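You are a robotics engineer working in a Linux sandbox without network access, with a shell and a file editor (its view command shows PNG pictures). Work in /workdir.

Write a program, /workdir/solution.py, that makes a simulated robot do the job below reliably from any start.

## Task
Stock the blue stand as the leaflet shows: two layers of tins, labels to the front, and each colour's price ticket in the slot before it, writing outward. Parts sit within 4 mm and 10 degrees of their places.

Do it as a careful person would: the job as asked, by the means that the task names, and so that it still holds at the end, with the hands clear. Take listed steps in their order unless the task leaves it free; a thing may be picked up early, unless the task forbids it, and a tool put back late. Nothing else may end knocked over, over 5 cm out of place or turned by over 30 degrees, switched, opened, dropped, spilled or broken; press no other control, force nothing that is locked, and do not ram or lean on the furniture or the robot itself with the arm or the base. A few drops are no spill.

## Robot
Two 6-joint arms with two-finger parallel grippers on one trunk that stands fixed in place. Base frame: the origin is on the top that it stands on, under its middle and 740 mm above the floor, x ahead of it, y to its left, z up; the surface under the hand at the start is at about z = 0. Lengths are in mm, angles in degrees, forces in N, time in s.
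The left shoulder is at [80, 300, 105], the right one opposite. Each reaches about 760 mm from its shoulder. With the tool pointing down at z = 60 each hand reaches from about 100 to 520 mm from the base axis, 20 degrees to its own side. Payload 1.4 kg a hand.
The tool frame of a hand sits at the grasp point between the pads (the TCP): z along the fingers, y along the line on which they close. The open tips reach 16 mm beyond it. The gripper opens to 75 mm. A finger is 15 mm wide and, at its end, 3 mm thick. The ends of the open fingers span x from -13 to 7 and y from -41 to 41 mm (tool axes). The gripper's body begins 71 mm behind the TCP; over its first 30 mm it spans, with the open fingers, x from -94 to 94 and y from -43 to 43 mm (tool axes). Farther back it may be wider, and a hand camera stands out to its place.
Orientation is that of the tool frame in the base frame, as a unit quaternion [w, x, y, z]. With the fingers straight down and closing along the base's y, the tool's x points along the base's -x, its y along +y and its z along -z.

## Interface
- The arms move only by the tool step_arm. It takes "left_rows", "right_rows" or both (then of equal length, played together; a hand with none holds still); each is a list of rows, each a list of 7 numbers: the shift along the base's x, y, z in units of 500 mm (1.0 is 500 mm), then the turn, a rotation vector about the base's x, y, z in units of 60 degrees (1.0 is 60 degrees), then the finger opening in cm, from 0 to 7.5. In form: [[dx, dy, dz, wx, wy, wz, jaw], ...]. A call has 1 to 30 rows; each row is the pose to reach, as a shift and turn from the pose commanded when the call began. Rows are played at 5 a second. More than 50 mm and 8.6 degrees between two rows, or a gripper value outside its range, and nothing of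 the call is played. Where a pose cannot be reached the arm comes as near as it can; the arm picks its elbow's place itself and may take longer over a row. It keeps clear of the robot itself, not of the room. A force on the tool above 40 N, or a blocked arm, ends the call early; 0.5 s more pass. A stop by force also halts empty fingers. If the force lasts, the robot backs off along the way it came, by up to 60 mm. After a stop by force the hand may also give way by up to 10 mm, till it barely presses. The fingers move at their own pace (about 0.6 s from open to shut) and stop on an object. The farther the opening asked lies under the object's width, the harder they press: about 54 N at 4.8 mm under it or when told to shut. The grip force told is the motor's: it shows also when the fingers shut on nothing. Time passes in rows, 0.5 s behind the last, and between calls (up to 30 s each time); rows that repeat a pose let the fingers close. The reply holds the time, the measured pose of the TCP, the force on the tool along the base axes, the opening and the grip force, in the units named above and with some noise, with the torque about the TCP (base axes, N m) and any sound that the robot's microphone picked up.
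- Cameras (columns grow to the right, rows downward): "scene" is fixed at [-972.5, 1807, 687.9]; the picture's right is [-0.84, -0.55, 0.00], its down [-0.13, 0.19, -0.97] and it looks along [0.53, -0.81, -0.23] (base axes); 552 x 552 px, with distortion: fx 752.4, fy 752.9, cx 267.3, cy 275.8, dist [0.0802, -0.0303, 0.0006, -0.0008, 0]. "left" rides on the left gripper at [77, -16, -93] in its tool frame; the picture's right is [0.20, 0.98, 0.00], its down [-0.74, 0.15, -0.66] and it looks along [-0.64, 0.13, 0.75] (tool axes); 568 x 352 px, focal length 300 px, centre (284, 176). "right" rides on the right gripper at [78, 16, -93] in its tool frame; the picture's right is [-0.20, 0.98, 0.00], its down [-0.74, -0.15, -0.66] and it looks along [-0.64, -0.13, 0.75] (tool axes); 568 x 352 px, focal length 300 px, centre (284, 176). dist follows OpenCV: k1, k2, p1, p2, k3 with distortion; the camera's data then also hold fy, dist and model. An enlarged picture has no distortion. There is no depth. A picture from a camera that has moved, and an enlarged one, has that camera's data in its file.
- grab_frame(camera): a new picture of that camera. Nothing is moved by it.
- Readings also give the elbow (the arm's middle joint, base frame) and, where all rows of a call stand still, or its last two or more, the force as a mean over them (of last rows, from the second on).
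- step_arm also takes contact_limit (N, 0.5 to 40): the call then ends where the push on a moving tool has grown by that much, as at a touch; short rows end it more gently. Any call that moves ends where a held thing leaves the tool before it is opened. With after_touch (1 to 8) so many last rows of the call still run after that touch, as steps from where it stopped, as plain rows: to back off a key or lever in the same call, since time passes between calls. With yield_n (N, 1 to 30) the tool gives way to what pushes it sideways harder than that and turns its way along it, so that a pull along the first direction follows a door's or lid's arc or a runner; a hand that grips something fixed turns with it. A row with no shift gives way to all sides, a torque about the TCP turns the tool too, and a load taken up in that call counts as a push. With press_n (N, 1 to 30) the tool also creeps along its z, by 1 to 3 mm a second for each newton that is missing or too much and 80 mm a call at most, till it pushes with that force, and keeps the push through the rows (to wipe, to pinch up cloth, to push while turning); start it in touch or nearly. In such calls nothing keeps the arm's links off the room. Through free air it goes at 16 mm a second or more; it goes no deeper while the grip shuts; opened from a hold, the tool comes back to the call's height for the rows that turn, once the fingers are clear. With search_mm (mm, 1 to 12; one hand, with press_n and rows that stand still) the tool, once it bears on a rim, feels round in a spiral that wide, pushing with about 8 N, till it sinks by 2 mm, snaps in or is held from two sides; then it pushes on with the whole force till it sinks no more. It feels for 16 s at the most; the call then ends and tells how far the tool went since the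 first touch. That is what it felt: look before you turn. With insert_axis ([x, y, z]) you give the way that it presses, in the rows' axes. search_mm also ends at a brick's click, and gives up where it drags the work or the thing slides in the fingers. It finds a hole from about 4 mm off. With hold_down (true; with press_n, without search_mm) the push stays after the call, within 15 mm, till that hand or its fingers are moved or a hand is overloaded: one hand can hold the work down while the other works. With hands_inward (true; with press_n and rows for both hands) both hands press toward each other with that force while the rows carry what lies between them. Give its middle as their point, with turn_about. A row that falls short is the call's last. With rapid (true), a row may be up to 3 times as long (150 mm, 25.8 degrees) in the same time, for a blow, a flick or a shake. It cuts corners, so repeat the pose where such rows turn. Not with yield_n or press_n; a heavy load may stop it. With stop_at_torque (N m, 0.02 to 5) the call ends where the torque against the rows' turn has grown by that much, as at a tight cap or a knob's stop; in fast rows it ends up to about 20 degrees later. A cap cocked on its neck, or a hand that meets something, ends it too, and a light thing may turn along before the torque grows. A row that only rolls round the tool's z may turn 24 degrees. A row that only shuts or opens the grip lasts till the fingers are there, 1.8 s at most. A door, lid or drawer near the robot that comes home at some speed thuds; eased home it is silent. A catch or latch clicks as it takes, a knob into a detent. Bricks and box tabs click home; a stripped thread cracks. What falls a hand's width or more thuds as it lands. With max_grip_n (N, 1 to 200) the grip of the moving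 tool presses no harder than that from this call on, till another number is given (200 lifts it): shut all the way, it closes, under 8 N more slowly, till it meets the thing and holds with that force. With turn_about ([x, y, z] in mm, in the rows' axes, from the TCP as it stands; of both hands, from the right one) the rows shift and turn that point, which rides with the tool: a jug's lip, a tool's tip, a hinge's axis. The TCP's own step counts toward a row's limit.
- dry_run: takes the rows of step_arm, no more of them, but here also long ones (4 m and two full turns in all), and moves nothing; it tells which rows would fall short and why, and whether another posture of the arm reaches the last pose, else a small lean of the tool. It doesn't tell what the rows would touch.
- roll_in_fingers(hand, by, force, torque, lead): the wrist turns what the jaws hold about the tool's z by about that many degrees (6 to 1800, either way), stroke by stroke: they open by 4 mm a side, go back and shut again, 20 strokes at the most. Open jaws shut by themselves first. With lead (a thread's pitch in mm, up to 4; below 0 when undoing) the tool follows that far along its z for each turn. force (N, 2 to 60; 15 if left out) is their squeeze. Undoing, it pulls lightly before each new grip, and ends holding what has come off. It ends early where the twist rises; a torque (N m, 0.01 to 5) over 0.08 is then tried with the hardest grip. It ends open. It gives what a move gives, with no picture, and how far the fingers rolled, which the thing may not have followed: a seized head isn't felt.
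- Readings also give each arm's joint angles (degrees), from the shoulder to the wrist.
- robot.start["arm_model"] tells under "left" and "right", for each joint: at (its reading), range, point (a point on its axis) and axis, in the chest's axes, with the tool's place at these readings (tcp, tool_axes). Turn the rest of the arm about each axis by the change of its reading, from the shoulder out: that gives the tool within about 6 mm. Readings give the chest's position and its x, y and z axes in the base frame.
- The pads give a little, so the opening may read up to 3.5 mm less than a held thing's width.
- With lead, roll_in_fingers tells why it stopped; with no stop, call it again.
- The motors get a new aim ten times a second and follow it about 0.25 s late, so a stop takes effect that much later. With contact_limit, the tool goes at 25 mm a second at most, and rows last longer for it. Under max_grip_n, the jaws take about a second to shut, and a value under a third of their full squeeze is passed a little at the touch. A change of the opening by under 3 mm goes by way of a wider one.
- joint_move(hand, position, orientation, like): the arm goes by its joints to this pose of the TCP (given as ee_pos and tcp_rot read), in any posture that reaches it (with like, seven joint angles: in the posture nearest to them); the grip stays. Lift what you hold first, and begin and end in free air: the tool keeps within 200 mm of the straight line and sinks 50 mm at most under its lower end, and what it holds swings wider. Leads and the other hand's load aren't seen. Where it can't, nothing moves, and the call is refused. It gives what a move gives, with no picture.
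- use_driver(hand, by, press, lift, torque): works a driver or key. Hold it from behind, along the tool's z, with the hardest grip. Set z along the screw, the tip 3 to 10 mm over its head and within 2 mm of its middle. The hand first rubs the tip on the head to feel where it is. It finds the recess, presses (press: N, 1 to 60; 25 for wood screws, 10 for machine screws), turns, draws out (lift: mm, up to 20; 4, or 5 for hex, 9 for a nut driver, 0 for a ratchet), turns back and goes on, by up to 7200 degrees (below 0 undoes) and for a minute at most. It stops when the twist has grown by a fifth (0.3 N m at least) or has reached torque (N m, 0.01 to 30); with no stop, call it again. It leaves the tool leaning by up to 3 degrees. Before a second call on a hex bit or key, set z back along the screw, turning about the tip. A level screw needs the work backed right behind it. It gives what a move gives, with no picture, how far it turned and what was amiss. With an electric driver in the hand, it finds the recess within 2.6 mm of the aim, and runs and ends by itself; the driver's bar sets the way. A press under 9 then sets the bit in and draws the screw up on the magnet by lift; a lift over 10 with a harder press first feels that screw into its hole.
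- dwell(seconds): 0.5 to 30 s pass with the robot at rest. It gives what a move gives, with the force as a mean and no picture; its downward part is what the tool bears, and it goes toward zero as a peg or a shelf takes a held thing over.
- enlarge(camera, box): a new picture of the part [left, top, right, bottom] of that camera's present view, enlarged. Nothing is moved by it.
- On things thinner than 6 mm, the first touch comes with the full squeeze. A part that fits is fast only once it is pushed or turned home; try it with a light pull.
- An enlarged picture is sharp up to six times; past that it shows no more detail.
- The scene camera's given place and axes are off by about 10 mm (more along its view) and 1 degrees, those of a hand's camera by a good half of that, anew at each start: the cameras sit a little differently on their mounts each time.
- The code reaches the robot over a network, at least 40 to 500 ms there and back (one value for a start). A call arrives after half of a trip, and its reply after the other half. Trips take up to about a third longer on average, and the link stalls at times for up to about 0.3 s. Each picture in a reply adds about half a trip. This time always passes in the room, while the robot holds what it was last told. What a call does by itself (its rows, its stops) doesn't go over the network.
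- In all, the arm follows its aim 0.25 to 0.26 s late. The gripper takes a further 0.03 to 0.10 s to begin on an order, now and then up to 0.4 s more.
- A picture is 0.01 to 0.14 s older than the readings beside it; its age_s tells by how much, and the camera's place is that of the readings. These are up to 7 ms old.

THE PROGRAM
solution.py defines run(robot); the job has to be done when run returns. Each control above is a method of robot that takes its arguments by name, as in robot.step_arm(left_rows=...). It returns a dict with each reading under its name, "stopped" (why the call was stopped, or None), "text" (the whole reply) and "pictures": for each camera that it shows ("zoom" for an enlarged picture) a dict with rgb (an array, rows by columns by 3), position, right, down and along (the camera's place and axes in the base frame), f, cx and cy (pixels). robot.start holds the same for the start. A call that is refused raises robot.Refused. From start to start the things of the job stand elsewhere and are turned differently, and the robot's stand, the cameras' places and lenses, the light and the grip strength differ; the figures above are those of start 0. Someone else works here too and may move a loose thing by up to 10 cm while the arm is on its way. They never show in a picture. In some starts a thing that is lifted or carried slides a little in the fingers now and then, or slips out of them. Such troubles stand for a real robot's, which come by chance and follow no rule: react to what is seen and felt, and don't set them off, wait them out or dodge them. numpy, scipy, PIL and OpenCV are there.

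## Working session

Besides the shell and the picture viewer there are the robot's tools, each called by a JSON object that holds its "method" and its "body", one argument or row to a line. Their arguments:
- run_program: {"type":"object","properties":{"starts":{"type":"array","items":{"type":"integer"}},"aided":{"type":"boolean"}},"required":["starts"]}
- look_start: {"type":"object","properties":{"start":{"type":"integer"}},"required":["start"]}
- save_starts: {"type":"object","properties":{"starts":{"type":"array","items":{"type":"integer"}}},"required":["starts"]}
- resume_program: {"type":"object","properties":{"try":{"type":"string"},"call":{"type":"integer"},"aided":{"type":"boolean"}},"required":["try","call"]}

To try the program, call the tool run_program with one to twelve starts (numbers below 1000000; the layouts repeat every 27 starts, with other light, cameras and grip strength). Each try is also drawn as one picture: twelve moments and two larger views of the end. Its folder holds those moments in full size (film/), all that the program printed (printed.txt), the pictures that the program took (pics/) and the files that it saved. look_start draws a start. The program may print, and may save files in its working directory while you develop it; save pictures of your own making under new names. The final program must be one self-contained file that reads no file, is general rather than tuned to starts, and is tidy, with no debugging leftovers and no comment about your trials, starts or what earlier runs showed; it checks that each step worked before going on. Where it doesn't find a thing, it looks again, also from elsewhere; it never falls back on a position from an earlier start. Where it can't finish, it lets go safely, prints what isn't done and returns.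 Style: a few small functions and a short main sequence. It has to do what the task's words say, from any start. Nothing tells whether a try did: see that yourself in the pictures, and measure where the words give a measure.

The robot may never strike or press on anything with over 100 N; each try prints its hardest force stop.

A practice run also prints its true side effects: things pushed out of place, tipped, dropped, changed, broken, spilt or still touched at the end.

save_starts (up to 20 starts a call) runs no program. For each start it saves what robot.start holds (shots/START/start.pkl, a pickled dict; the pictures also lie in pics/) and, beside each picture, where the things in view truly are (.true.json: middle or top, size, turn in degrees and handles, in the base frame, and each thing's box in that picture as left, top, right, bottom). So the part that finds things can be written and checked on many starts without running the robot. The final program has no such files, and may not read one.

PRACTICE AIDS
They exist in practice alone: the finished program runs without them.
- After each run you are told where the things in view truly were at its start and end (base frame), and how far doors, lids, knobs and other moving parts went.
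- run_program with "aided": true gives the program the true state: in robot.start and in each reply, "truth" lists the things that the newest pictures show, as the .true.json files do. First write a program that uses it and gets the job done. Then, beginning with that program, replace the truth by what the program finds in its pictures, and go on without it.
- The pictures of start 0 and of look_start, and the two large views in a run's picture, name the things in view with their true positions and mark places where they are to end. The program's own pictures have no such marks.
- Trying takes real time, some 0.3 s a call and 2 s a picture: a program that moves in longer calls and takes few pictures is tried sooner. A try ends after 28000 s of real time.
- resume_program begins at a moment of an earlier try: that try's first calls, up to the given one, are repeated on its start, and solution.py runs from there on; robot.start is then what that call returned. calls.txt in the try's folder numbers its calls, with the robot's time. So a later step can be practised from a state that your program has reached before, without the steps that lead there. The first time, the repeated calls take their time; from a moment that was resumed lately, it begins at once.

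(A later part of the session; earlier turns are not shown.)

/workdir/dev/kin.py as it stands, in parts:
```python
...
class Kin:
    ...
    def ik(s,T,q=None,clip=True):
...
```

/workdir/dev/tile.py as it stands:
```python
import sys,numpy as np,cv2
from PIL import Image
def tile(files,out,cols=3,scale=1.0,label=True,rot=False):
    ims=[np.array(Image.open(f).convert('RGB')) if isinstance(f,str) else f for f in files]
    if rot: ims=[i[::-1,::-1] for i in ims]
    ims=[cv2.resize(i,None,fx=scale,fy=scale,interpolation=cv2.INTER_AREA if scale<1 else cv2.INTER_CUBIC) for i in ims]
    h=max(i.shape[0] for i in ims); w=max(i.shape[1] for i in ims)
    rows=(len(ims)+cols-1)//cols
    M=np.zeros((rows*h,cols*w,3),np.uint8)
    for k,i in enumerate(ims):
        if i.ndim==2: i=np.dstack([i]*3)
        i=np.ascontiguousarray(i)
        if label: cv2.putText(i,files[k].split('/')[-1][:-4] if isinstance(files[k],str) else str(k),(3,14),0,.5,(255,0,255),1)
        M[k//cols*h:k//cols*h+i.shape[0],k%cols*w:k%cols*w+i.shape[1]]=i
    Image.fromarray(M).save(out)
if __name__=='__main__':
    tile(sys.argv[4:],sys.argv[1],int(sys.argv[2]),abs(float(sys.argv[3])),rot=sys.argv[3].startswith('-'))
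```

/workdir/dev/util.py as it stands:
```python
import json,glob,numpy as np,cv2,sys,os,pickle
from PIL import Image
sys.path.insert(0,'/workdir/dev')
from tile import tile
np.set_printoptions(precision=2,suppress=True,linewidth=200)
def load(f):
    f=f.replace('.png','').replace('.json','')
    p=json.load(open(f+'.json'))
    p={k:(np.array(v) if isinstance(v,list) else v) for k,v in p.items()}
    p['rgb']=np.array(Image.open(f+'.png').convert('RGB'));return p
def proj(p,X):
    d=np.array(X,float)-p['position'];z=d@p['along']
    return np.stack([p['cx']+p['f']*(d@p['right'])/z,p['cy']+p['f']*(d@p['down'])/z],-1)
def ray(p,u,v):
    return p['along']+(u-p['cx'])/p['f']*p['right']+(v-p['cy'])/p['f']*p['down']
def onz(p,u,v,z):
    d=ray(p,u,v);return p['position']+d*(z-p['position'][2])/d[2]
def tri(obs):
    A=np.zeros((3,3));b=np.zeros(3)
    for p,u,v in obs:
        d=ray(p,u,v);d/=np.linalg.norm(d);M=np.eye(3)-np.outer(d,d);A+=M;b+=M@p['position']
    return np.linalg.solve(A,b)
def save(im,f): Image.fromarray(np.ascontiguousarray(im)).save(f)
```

```bash
cd /workdir; ls -l --time-style=full-iso runs/008*/ | grep -e printed -e log -e solution; cat > dev/fr.py <<'E'
from vis0 import *
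for s in (4,13):
  L=pickle.load(open(f'runs/008_start{s}/log.pkl','rb'));st=pickle.load(open(f'shots/{s}/start.pkl','rb'));k=Kin(st,'left');pq=None
  for tag,C,T,q,f,t in L[:60 if s==4 else 20]:
    qc=k.ik(C,q)[0];qm=k.ik(T,q)[0]
    print(tag,t,T[:3,3]-L[2][1][:3,3],T[:3,3]-C[:3,3],'dq',np.degrees(qc-(qc if pq is None else pq)),'err',np.degrees(qm-qc),f);pq=qc
  print(np.degrees(qm-q))
E
python3 dev/fr.py; python3 dev/tile.py dev/a.png 3 1 runs/008*/pics/*zoom.png
```

```text
-rw-r--r-- 1 agent agent   36381 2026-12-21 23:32:12.883585406 +0000 log.pkl
-rw-r--r-- 1 agent agent     671 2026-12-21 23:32:29.326171165 +0000 printed.txt
-rw-r--r-- 1 agent agent    6573 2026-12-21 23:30:32.109464962 +0000 solution.py
-rw-r--r-- 1 agent agent   36381 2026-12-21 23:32:23.578457177 +0000 log.pkl
-rw-r--r-- 1 agent agent     565 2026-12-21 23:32:40.866171563 +0000 printed.txt
-rw-r--r-- 1 agent agent    6573 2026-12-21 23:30:32.305355814 +0000 solution.py
-rw-r--r-- 1 agent agent   36381 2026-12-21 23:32:10.210170506 +0000 log.pkl
-rw-r--r-- 1 agent agent     669 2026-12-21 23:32:26.530171068 +0000 printed.txt
-rw-r--r-- 1 agent agent    6573 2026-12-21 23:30:32.385527456 +0000 solution.py
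 1.6 [ 79.5 267.6  60.9] [-0.4  1.4 -0.6] dq [0. 0. 0. 0. 0. 0.] err [-0.29  0.36 -0.32  0.47 -0.1  -0.15] [4.6, -1.6, 4.0]
 5.0 [ 0.4 30.8 70.6] [0.4 0.8 0.6] dq [ 43.28  10.12 -13.34  10.12 -13.02 -34.61] err [-0.   -0.1  -0.03  0.02  0.37  0.37] [-4.0, 3.7, -4.7]
arrive 6.3 [0.2 0.4 3.5] [0.2 0.4 3.5] dq [  3.68   2.75  13.   -16.5    1.17   3.57] err [-0.12 -0.35 -0.33  0.36 -0.14 -0.07] [4.5, -3.8, 2.7]
wait 7.5 [-0.1  0.6  2.9] [-0.1  0.6  2.9] dq [ 0.  0. -0. -0. -0.  0.] err [-0.13 -0.22 -0.38  0.5  -0.17 -0.09] [-0.1, 0.4, 1.1]
wait 8.7 [-0.1  0.6  2.9] [-0.1  0.6  2.9] dq [0. 0. 0. 0. 0. 0.] err [-0.13 -0.22 -0.38  0.5  -0.17 -0.09] [0.6, 0.1, 0.8]
wait 9.9 [-0.1  0.6  2.8] [-0.1  0.6  2.8] dq [0. 0. 0. 0. 0. 0.] err [-0.13 -0.22 -0.36  0.48 -0.17 -0.09] [0.1, 1.0, 0.3]
ax0 10.7 [-0.1  1.1  2. ] [-1.1  1.1  2. ] dq [-0.13  0.15 -0.18  0.05 -0.04 -0.12] err [-0.07 -0.35 -0.03  0.38 -0.17  0.05] [-0.8, 0.7, 0.0]
ax0 11.5 [1.2 0.7 1.1] [-0.8  0.7  1.1] dq [-0.13  0.16 -0.18  0.05 -0.04 -0.12] err [-0.01 -0.12 -0.13  0.36 -0.04  0.14] [-1.1, 1.1, -0.8]
ax0 12.3 [1.7 1.  1.1] [-1.3  1.   1.1] dq [-0.12  0.15 -0.18  0.05 -0.04 -0.12] err [ 0.02 -0.34  0.15  0.19 -0.01  0.19] [0.1, 0.1, 0.1]
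ax0 13.1 [1.8 0.7 0.3] [-2.2  0.7  0.3] dq [-0.12  0.15 -0.18  0.05 -0.04 -0.12] err [ 0.15 -0.23  0.16  0.26 -0.    0.3 ] [-0.9, 1.0, -0.3]
ax0 13.9 [2.5 1.  0.1] [-2.5  1.   0.1] dq [-0.12  0.15 -0.18  0.05 -0.04 -0.12] err [ 0.16 -0.42  0.45  0.05  0.02  0.31] [-1.8, 1.1, -0.8]
ax0 14.7 [3.9 0.6 0.1] [-2.1  0.6  0.1] dq [-0.12  0.16 -0.19  0.05 -0.04 -0.12] err [ 0.16 -0.3   0.31  0.07  0.02  0.31] [-2.4, 1.4, -1.5]
ax0 15.5 [3.6 0.4 0.2] [-1.4  0.4  0.2] dq [ 0.12 -0.15  0.18 -0.05  0.04  0.12] err [ 0.16 -0.25  0.24 -0.    0.15  0.3 ] [-0.1, -0.3, -0.2]
ax0 16.4 [3.3 0.1 0.3] [-0.7  0.1  0.3] dq [ 0.12 -0.15  0.18 -0.05  0.04  0.12] err [ 0.05  0.   -0.09  0.21 -0.02  0.11] [-0.6, 0.3, 0.2]
ax0 17.2 [3.1 0.  0.3] [0.1 0.  0.3] dq [ 0.12 -0.15  0.18 -0.05  0.04  0.12] err [-0.04  0.13 -0.24  0.24 -0.07 -0.04] [0.6, -1.5, 0.5]
ax0 18.0 [ 2.   0.6 -1.4] [ 0.   0.6 -1.4] dq [ 0.12 -0.16  0.18 -0.05  0.04  0.12] err [-0.05  0.26 -0.05  0.18  0.02 -0.02] [0.5, -0.2, -0.4]
ax0 18.8 [ 1.5  0.4 -1.8] [ 0.5  0.4 -1.8] dq [ 0.13 -0.15  0.18 -0.05  0.04  0.12] err [-0.09  0.37 -0.09  0.11  0.   -0.06] [1.8, -0.9, 0.6]
ax0 19.6 [ 1.1  0.1 -1.3] [ 1.1  0.1 -1.3] dq [ 0.13 -0.15  0.18 -0.05  0.04  0.12] err [-0.18  0.39 -0.2   0.09 -0.12 -0.12] [1.3, -0.2, 1.0]
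ax1 20.4 [ 1.   0.7 -0.3] [ 1.  -0.3 -0.3] dq [-0.11 -0.16  0.18  0.   -0.04 -0.11] err [-0.12  0.32 -0.32  0.15 -0.1  -0.12] [1.0, -1.8, 0.7]
ax1 21.1 [ 0.9  0.7 -0.6] [ 0.9 -1.3 -0.6] dq [-0.11 -0.15  0.18  0.   -0.04 -0.11] err [ 0.    0.57 -0.57  0.24 -0.06  0.06] [1.4, -2.6, 0.8]
ax1 21.9 [ 0.9  2.7 -0.9] [ 0.9 -0.3 -0.9] dq [-0.12 -0.16  0.18  0.   -0.04 -0.11] err [-0.06  0.43 -0.34  0.17  0.06  0.14] [-2.9, 2.2, -2.1]
ax1 22.7 [ 0.2  2.2 -0.8] [ 0.2 -1.8 -0.8] dq [-0.11 -0.15  0.18  0.   -0.04 -0.11] err [ 0.14  0.53 -0.47  0.13 -0.01  0.29] [0.4, -0.1, 0.8]
ax1 23.5 [-0.1  3.7 -0.7] [-0.1 -1.3 -0.7] dq [-0.12 -0.16  0.18  0.   -0.04 -0.11] err [ 0.18  0.43 -0.38  0.16  0.14  0.37] [1.4, -1.8, 1.0]
ax1 24.4 [-1.   5.  -0.6] [-1.  -1.  -0.6] dq [-0.12 -0.16  0.17  0.   -0.04 -0.11] err [ 0.25  0.34 -0.3   0.27  0.12  0.36] [0.7, -1.2, 0.8]
ax1 25.1 [-1.1  4.8 -0.7] [-1.1 -0.2 -0.7] dq [ 0.12  0.15 -0.17 -0.    0.04  0.11] err [ 0.17  0.2  -0.13  0.25  0.1   0.28] [0.3, -0.1, 0.8]
ax1 25.9 [-1.2  4.7 -0.7] [-1.2  0.7 -0.7] dq [ 0.12  0.15 -0.17 -0.    0.04  0.11] err [0.08 0.05 0.05 0.25 0.07 0.2 ] [-0.4, -0.2, -0.6]
ax1 26.7 [-1.8  4.1 -0.7] [-1.8  1.1 -0.7] dq [ 0.12  0.15 -0.17 -0.    0.04  0.11] err [ 0.11 -0.1   0.21  0.24  0.07  0.14] [-0.4, 0.1, 0.1]
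ax1 27.5 [-1.8  4.1 -0.6] [-1.8  2.1 -0.6] dq [ 0.12  0.15 -0.17 -0.    0.04  0.11] err [-0.   -0.25  0.36  0.27  0.03  0.03] [-0.2, 0.5, -0.9]
ax1 28.3 [-1.8  2.8  0. ] [-1.8  1.8  0. ] dq [ 0.12  0.16 -0.18 -0.    0.04  0.11] err [-0.02 -0.32  0.33  0.24 -0.06  0.04] [-1.1, 0.8, -1.1]
ax1 29.1 [-1.6  1.9  0.1] [-1.6  1.9  0.1] dq [ 0.11  0.16 -0.18 -0.    0.04  0.11] err [-0.05 -0.31  0.29  0.27 -0.07  0.01] [-1.4, 1.7, -0.6]
ax2 29.9 [-0.6  1.3  1.2] [-0.6  1.3  0.2] dq [ 0.   -0.   -0.22  0.23  0.    0.  ] err [-0.09 -0.39  0.42 -0.13 -0.05  0.01] [-1.5, 0.6, -1.4]
ax2 30.7 [-0.7  1.2  1.2] [-0.7  1.2 -0.8] dq [ 0.   -0.01 -0.22  0.22  0.    0.  ] err [-0.06 -0.38  0.63 -0.34 -0.04 -0.05] [-1.2, 0.9, -0.3]
ax2 31.5 [-0.3  0.9  2.9] [-0.3  0.9 -0.1] dq [-0.   -0.   -0.22  0.23  0.   -0.  ] err [-0.07 -0.37  0.49 -0.31 -0.03 -0.05] [0.0, -0.1, -1.4]
ax2 32.3 [-0.3  1.1  3.8] [-0.3  1.1 -0.2] dq [ 0.   -0.   -0.23  0.23 -0.    0.  ] err [-0.16 -0.31  0.43 -0.2  -0.18 -0.12] [-0.9, 1.2, -1.3]
ax2 33.1 [-0.3  1.   4.1] [-0.3  1.  -0.9] dq [ 0.   -0.   -0.22  0.23  0.    0.  ] err [-0.15 -0.3   0.57 -0.36 -0.18 -0.11] [-1.5, 0.5, -0.3]
ax2 33.9 [0.1 0.4 6.2] [0.1 0.4 0.2] dq [-0.    0.   -0.23  0.23 -0.   -0.  ] err [-0.12 -0.36  0.44 -0.41 -0.13  0.03] [1.5, -0.3, 0.1]
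ax2 34.7 [0.4 0.4 5.8] [0.4 0.4 0.8] dq [-0.    0.    0.22 -0.22  0.   -0.  ] err [-0.1  -0.19  0.08 -0.08 -0.04 -0.07] [0.9, 0.7, -0.5]
ax2 35.5 [0.4 0.4 5.8] [0.4 0.4 1.8] dq [-0.    0.    0.22 -0.22 -0.   -0.  ] err [-0.09 -0.3  -0.01  0.   -0.02 -0.06] [0.3, 0.1, 0.3]
ax2 36.2 [0.5 0.3 5.3] [0.5 0.3 2.3] dq [-0.    0.    0.22 -0.23  0.   -0.  ] err [-0.1  -0.17 -0.3   0.27 -0.04 -0.07] [-1.0, -0.8, 0.1]
ax2 37.0 [0.4 0.6 4.5] [0.4 0.6 2.5] dq [ 0.    0.    0.22 -0.23 -0.    0.  ] err [-0.12 -0.23 -0.27  0.31 -0.04 -0.1 ] [-0.2, 0.0, 0.6]
ax2 37.8 [-0.1  0.7  2.6] [-0.1  0.7  1.6] dq [ 0.    0.    0.22 -0.23  0.    0.  ] err [-0.08 -0.22 -0.09  0.23 -0.05 -0.06] [-0.3, -0.4, 0.1]
ax2 38.6 [0.1 0.2 2.1] [0.1 0.2 2.1] dq [-0.    0.01  0.22 -0.22 -0.   -0.  ] err [-0.04 -0.22 -0.19  0.2  -0.02 -0.02] [0.7, -0.5, 1.1]
rand 39.4 [-0.3 -2.5  2.2] [-0.93  0.71  0.03] dq [ 0.4   0.54 -1.11  0.4   0.45  0.86] err [-0.16 -0.31  0.38 -0.13 -0.42 -0.02] [-0.9, 2.2, -2.1]
wait 40.6 [-0.2 -2.5  2.1] [-0.83  0.71 -0.07] dq [0. 0. 0. 0. 0. 0.] err [-0.17 -0.29  0.39 -0.13 -0.45 -0.19] [0.1, 2.5, -0.9]
rand 41.4 [-8.3 -3.6  0.9] [-0.71  0.14  0.65] dq [ 1.03  0.22 -0.03  1.21 -0.07 -0.11] err [ 0.19 -0.42  0.38 -0.31  0.3   0.23] [-1.2, 1.4, -1.9]
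rand 42.2 [-5.9 -3.9 -4.6] [-1.51 -0.63 -2.7 ] dq [-1.16 -2.25  3.63 -4.14 -1.78 -1.12] err [ 0.39  0.48 -0.05  0.13  0.43  0.58] [2.1, -3.8, 0.6]
rand 43.0 [ 6.9 -4.3  2. ] [-1.3  -0.31 -0.11] dq [-1.03  4.19 -6.29  4.64  0.72 -0.35] err [ 0.23 -0.34  0.46 -0.35  0.12  0.1 ] [-4.9, 5.1, -2.7]
wait 44.2 [ 6.8 -4.6  2.2] [-1.4  -0.61  0.09] dq [-0. -0.  0.  0. -0. -0.] err [ 0.27 -0.32  0.39 -0.33  0.14  0.23] [-1.1, 0.9, -1.8]
rand 45.0 [-5.5 -2.  -0.4] [ 0.03  0.75 -1.72] dq [ 1.98 -2.48  3.13 -1.11  1.29  1.13] err [-0.24  0.15  0.18 -0.05 -0.31  0.16] [3.1, -2.1, 2.1]
rand 45.8 [2.2 1.3 0.1] [-1.05  0.01 -2.03] dq [-2.01 -0.61  0.77 -1.32 -1.35 -1.16] err [ 0.24  0.39 -0.1   0.29  0.26  0.04] [1.3, -2.6, 1.5]
rand 46.6 [ 8.2 -7.7  9.8] [-0.76 -0.15  0.72] dq [ 0.43  2.43 -4.47  2.07  0.56  1.15] err [ 0.12 -0.23  0.14 -0.06  0.02 -0.03] [-3.4, 6.4, -3.8]
wait 47.8 [ 8.9 -7.6  9.6] [-0.06 -0.05  0.52] dq [-0.  0. -0. -0. -0. -0.] err [-0.04 -0.04 -0.05  0.06 -0.16 -0.18] [-1.3, 1.9, -1.4]
rand 48.6 [-1.4  5.7 11. ] [ 0.48 -3.05 -0.76] dq [-0.25 -2.51  2.01  2.47  0.33 -0.87] err [ 0.09  0.46 -0.32 -0.27 -0.36  0.16] [2.6, -3.2, 1.5]
rand 49.4 [-7.2 -0.6  6.5] [ 0.05 -0.57  2.56] dq [ 1.65  1.08  0.47 -1.28  0.44  1.71] err [ 0.03 -0.18 -0.33  0.17  0.    0.24] [-0.4, 1.7, -0.2]
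rand 50.2 [ 3.5 -8.1 -1.7] [-0.68 -1.    2.27] dq [-1.22  0.59  1.54 -4.49 -1.48 -0.73] err [ 0.21 -0.02 -0.48  0.38  0.14  0.33] [1.4, -0.7, 2.3]
wait 51.4 [ 3.8 -7.8 -1.6] [-0.38 -0.7   2.37] dq [-0.  0. -0.  0.  0. -0.] err [ 0.2  -0.12 -0.36  0.26  0.27  0.39] [-0.9, -0.7, 0.0]
rand 52.2 [-1.9  2.7 -2.2] [ 1.08  0.73 -0.65] dq [ 0.68 -2.96  2.89 -0.51  2.01  1.23] err [-0.28  0.39 -0.37  0.38 -0.18 -0.18] [3.4, -3.8, 1.9]
rand 53.0 [-12.6   0.    5.2] [ 0.62 -0.31  1.1 ] dq [ 1.22  1.27 -3.15  4.51 -0.38  0.43] err [ 0.05 -0.18 -0.   -0.17  0.24  0.14] [-0.7, 2.7, -1.4]
rand 53.9 [-7.3 -3.7  6.2] [0.62 0.27 0.59] dq [ 0.33  0.05 -0.19 -1.48  1.34  0.98] err [-0.18  0.19 -0.38  0.36 -0.19 -0.12] [5.0, -3.8, 2.7]
wait 55.0 [-6.7 -3.5  6. ] [1.22 0.47 0.39] dq [-0. -0.  0. -0.  0. -0.] err [-0.27  0.15 -0.26  0.2  -0.2  -0.2 ] [0.7, -1.1, 1.1]
[-0.04 -0.06  0.18 -0.06 -0.06 -0.04]
 1.6 [ 79.6 267.6  63.1] [ 0.4  0.7 -0.5] dq [0. 0. 0. 0. 0. 0.] err [-0.28  0.64 -0.63  0.61 -0.34 -0.21] [5.8, 1.6, 3.2]
 5.2 [ 0.4 30.4 70.8] [0.4 0.4 0.8] dq [ 43.43  10.2  -12.93   9.61 -12.96 -34.48] err [ 0.05 -0.14 -0.01 -0.09  0.4   0.43] [6.0, -2.0, 4.1]
arrive 6.4 [ 0.  -0.2  2.7] [ 0.  -0.2  2.7] dq [  3.68   2.76  12.99 -16.5    1.17   3.56] err [-0.03 -0.3  -0.2   0.15 -0.13 -0.05] [-0.2, -0.4, 1.0]
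wait 7.6 [-0.3 -0.3  2.8] [-0.3 -0.3  2.8] dq [ 0.  0. -0.  0. -0.  0.] err [ 0.02 -0.33 -0.19  0.16 -0.11 -0.  ] [0.0, 0.6, 2.0]
wait 8.8 [-0.3 -0.3  2.8] [-0.3 -0.3  2.8] dq [0. 0. 0. 0. 0. 0.] err [ 0.02 -0.33 -0.19  0.16 -0.11 -0.  ] [-0.3, 0.0, 1.5]
wait 10.1 [-0.3 -0.3  2.7] [-0.3 -0.3  2.7] dq [0. 0. 0. 0. 0. 0.] err [ 0.02 -0.33 -0.17  0.14 -0.11 -0.  ] [0.7, 0.5, 1.5]
ax0 10.9 [0.  0.  2.5] [-1.   0.   2.5] dq [-0.13  0.15 -0.18  0.05 -0.04 -0.12] err [ 0.12 -0.37 -0.1   0.22  0.01  0.07] [-0.4, 1.3, 0.2]
ax0 11.7 [0.7 0.3 1.2] [-1.3  0.3  1.2] dq [-0.13  0.15 -0.18  0.05 -0.04 -0.12] err [ 0.04 -0.26  0.04  0.18 -0.13  0.16] [-1.8, 2.3, 0.6]
ax0 12.5 [0.9 0.3 0.6] [-2.1  0.3  0.6] dq [-0.12  0.15 -0.18  0.05 -0.04 -0.12] err [ 0.2  -0.37  0.3   0.03  0.03  0.29] [-0.7, 1.9, -0.6]
ax0 13.3 [0.9 0.2 0.1] [-3.1  0.2  0.1] dq [-0.13  0.15 -0.18  0.05 -0.04 -0.12] err [ 0.34 -0.38  0.4   0.06  0.04  0.24] [-0.7, 0.7, -3.5]
ax0 14.1 [ 3.  -0.3  0. ] [-2.  -0.3  0. ] dq [-0.12  0.16 -0.19  0.05 -0.04 -0.12] err [ 0.25 -0.14  0.15  0.07  0.02  0.24] [-2.3, 1.6, -0.2]
ax0 15.0 [ 4.3 -0.2  0. ] [-1.7 -0.2  0. ] dq [-0.12  0.16 -0.19  0.05 -0.04 -0.12] err [ 0.21 -0.22  0.26 -0.07  0.03  0.21] [-1.5, 0.2, -1.5]
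ax0 15.8 [ 3.1 -1.3  0.1] [-1.9 -1.3  0.1] dq [ 0.12 -0.16  0.18 -0.05  0.04  0.12] err [ 0.43 -0.17  0.19 -0.17  0.2   0.25] [2.4, -2.0, 2.2]
ax0 16.6 [ 3.6 -0.4  0.3] [-0.4 -0.4  0.3] dq [ 0.12 -0.15  0.18 -0.05  0.04  0.12] err [ 0.08  0.01 -0.08  0.08 -0.04 -0.08] [1.1, -0.9, 1.4]
ax0 17.4 [ 2.3 -0.1 -1.7] [-0.7 -0.1 -1.7] dq [ 0.12 -0.16  0.19 -0.05  0.04  0.12] err [ 0.12  0.16  0.15 -0.06  0.07 -0.  ] [2.2, -1.6, 1.1]
ax0 18.3 [ 2.3 -0.1 -1.7] [ 0.3 -0.1 -1.7] dq [ 0.12 -0.15  0.18 -0.05  0.04  0.12] err [ 0.    0.31 -0.03 -0.01  0.03 -0.12] [1.2, -0.4, -1.0]
ax0 19.2 [ 1.8 -0.5 -1.6] [ 0.8 -0.5 -1.6] dq [ 0.13 -0.15  0.18 -0.05  0.04  0.12] err [-0.08  0.43 -0.18  0.   -0.1  -0.09] [1.0, -0.7, 0.5]
ax0 20.0 [ 0.9  0.  -1.1] [ 0.9  0.  -1.1] dq [ 0.12 -0.15  0.18 -0.05  0.04  0.12] err [-0.09  0.38 -0.25  0.16 -0.   -0.21] [4.9, -3.4, 2.4]
ax1 20.8 [ 1.1  1.5 -1.8] [ 1.1  0.5 -1.8] dq [-0.12 -0.16  0.18 -0.   -0.04 -0.11] err [-0.18  0.45 -0.18  0.14 -0.02 -0.14] [2.5, -1.3, 0.3]
ax1 21.6 [ 0.   2.8 -1.4] [ 0.   0.8 -1.4] dq [-0.11 -0.16  0.18  0.   -0.04 -0.11] err [-0.08  0.23 -0.01  0.17  0.01 -0.05] [4.0, -3.4, 1.5]
[ 0.03 -0.05 -0.01  0.05  0.11  0.09]
```

View /workdir/dev/a.png

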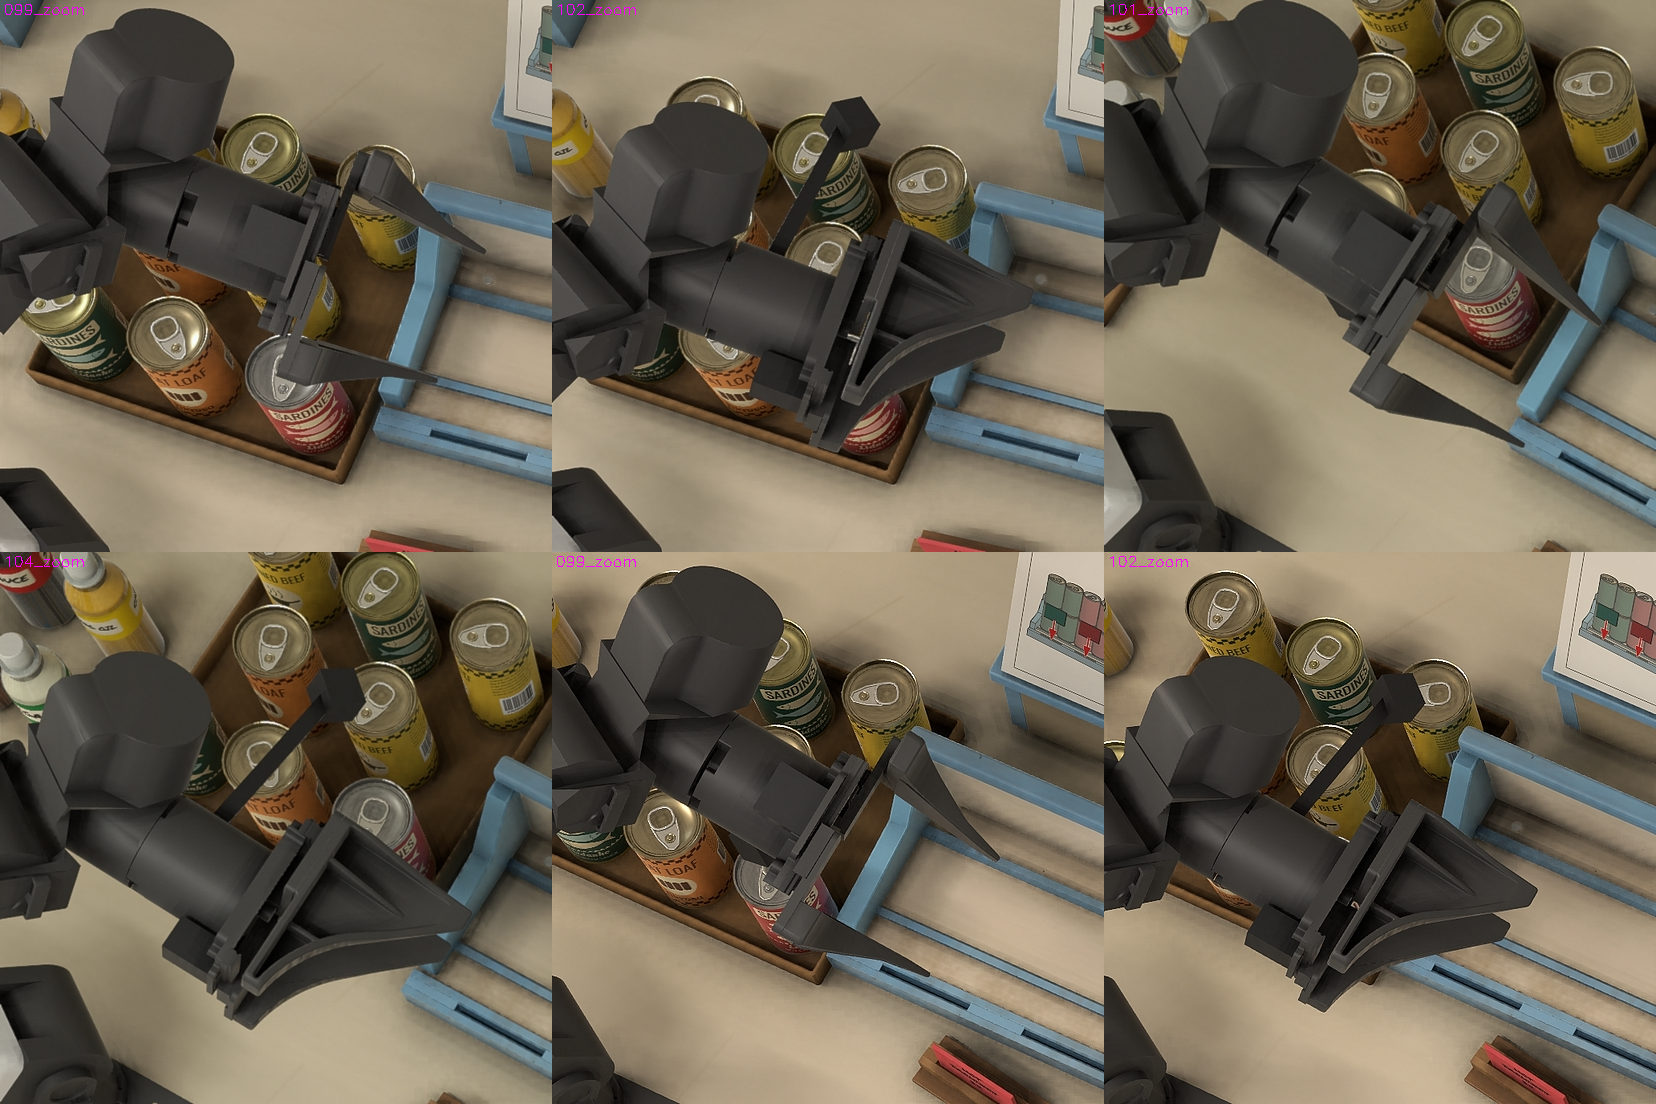

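```bash
cd /workdir; ls; ls dev; wc -l dev/*.py; cat dev/kin.py; cat dev/arm0.py
```

```text
dev
pics
runs
shots
solution.py
start0
Cs.pkl
G.pkl
a.png
arm0.py
b.png
ba.py
c.png
cal.py
e1.py
e2.py
e3.py
e4.py
fr.py
kin.py
m0.png
m1.png
m2.png
m3.png
m4.png
mont.py
reach.py
reach2.py
t1.py
tile.py
util.py
vis0.py
   32 dev/arm0.py
   45 dev/ba.py
   20 dev/cal.py
   19 dev/e1.py
   22 dev/e2.py
   34 dev/e3.py
   40 dev/e4.py
    7 dev/fr.py
   52 dev/kin.py
   14 dev/mont.py
   15 dev/reach.py
   10 dev/reach2.py
   10 dev/t1.py
   17 dev/tile.py
   23 dev/util.py
  114 dev/vis0.py
  474 total
import numpy as np
from scipy.spatial.transform import Rotation as Rot
def rot(v): return Rot.from_rotvec(v).as_matrix()
def rotvec(R): return Rot.from_matrix(R).as_rotvec()
def pose(R,p):
    T=np.eye(4);T[:3,:3]=R;T[:3,3]=p;return T
def quat_pose(p,q): return pose(Rot.from_quat([q[1],q[2],q[3],q[0]]).as_matrix(),p)
def tool_rot(az,tilt=0):
    """az: azimuth of -x_tool (the way the camera looks); tilt: fingers lean that way"""
    return rot([0,0,np.radians(az)])@rot([0,-np.radians(tilt),0])@np.diag([-1.,1,-1])
class Kin:
    def __init__(s,start,hand):
        m=start['arm_model'][hand]; k=[0,1,3,4,5,6]
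        s.at=np.radians(np.array(m['at'])[k]); s.lim=np.radians(np.array(m['range'])[k])
        s.pt=np.array(m['point'])[k]+start['chest position']; s.ax=np.array(m['axis'])[k]
        s.ax/=np.linalg.norm(s.ax,axis=1)[:,None]
        s.T0=pose(Rot.from_matrix(np.array(m['tool_axes']).T).as_matrix(),np.array(m['tcp'])+start['chest position'])
        s.K=np.array([[[0,-a[2],a[1]],[a[2],0,-a[0]],[-a[1],a[0],0]] for a in s.ax])
    def chain(s,q):
        R=np.eye(3);t=np.zeros(3);P=[];A=[]
        for i in range(6):
            P.append(R@s.pt[i]+t);A.append(R@s.ax[i])
            d=q[i]-s.at[i]; Q=np.eye(3)+np.sin(d)*s.K[i]+(1-np.cos(d))*s.K[i]@s.K[i]
            t=t+R@(s.pt[i]-Q@s.pt[i]);R=R@Q
        return pose(R,t)@s.T0,np.array(P),np.array(A)
    def fk(s,q): return s.chain(q)[0]
    def ik(s,T,q=None,clip=True):
        if q is None:
            q=s.at.copy(); d=T[:3,3]-s.pt[0]; q[0]=np.arctan2(d[1],d[0])*s.ax[0][2]
        q=np.array(q)
        for it in range(60):
            F,P,A=s.chain(q)
            e=np.r_[T[:3,3]-F[:3,3],200*rotvec(T[:3,:3]@F[:3,:3].T)]
            if np.linalg.norm(e)<.05: break
            J=np.vstack([np.cross(A,F[:3,3]-P).T,200*A.T])
            dq=np.linalg.solve(J.T@J+100*np.eye(6),J.T@e)
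            q=q+dq*min(1,.5/np.abs(dq).max())
            if clip: q=np.clip(q,s.lim[:,0],s.lim[:,1])
        return q,np.linalg.norm(e)
    def margin(s,q): return np.degrees(np.minimum(q-s.lim[:,0],s.lim[:,1]-q)).min()
def cam_pose(p): 
    R=np.array([p['right'],p['down'],p['along']]).T
    return pose(Rot.from_matrix(R).as_matrix(),p['position'])
def look(k,TC,eye,at):
    eye=np.array(eye,float);z=np.array(at)-eye;z/=np.linalg.norm(z)
    x=np.cross(z,[1,0.01,0.]);x/=np.linalg.norm(x);best=(-99,None,None)
    for a in range(0,360,10):
        xx=rot(z*np.radians(a))@x
        T=pose(np.array([xx,np.cross(z,xx),z]).T,eye)@np.linalg.inv(TC)
        q,e=k.ik(T)
        if e<1 and k.margin(q)>best[0]: best=(k.margin(q),T,q)
    return best
np.set_printoptions(precision=2,suppress=True,linewidth=200)
import time
class Arm:
    def __init__(s,robot,hand):
        s.r=robot;s.h=hand;s.k=Kin(robot.start,hand);s.take(robot.start);s.jaw=7.5
        s.TC=np.linalg.inv(s.T)@cam_pose(robot.start['pictures'][hand])
    def take(s,o):
        s.o=o;s.T=quat_pose(o[s.h+'_ee_pos'],o[s.h+'_tcp_rot']);s.q=np.radians(np.array(o[s.h+'_joint angles'])[[0,1,3,4,5,6]])
    def play(s,Ts,**kw):
        for i in range(0,len(Ts),30):
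            T0=s.T if i==0 else Ts[i-1]
            rows=[[*((T[:3,3]-T0[:3,3])/500),*(np.degrees(rotvec(T[:3,:3]@T0[:3,:3].T))/60),s.jaw] for T in Ts[i:i+30]]
            o=s.r.step_arm(**{s.h+'_rows':[[float(x) for x in r] for r in rows]},**kw);s.take(o)
            if o['stopped']: print('STOP',o['stopped']);break
        return o
    def line(s,T,step=30,astep=6,**kw):
        d=T[:3,3]-s.T[:3,3];w=rotvec(T[:3,:3]@s.T[:3,:3].T)
        n=int(max(np.linalg.norm(d)/step,np.degrees(np.linalg.norm(w))/astep))+1
        return s.play([pose(rot(w*f)@s.T[:3,:3],s.T[:3,3]+d*f) for f in np.arange(1,n+1)/n],**kw)
    def jmove(s,T):
        q,e=s.k.ik(T);n=int(np.degrees(np.abs(q-s.q).max())/4)+2
        while True:
            Ts=[s.k.fk(s.q+(q-s.q)*f) for f in np.arange(0,n+1)/n]
            if max(np.linalg.norm(a[:3,3]-b[:3,3])/40+0*1 for a,b in zip(Ts,Ts[1:]))<1 and max(np.linalg.norm(rotvec(a[:3,:3]@b[:3,:3].T)) for a,b in zip(Ts,Ts[1:]))<.13:break
            n+=2
        return s.play(Ts[1:])
    def err(s,T): return np.r_[s.T[:3,3]-T[:3,3],np.degrees(rotvec(s.T[:3,:3]@T[:3,:3].T))]
    def see(s,eye,at):
        m,T,q=look(s.k,s.TC,eye,at)
        if T is None: print('no look',eye,at);return
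        s.jmove(T);print(s.h,eye,at,'err',s.err(T),np.degrees(s.q),s.o[s.h+'_ft_force'],list(s.o.get('pictures',{})))
        return T
```

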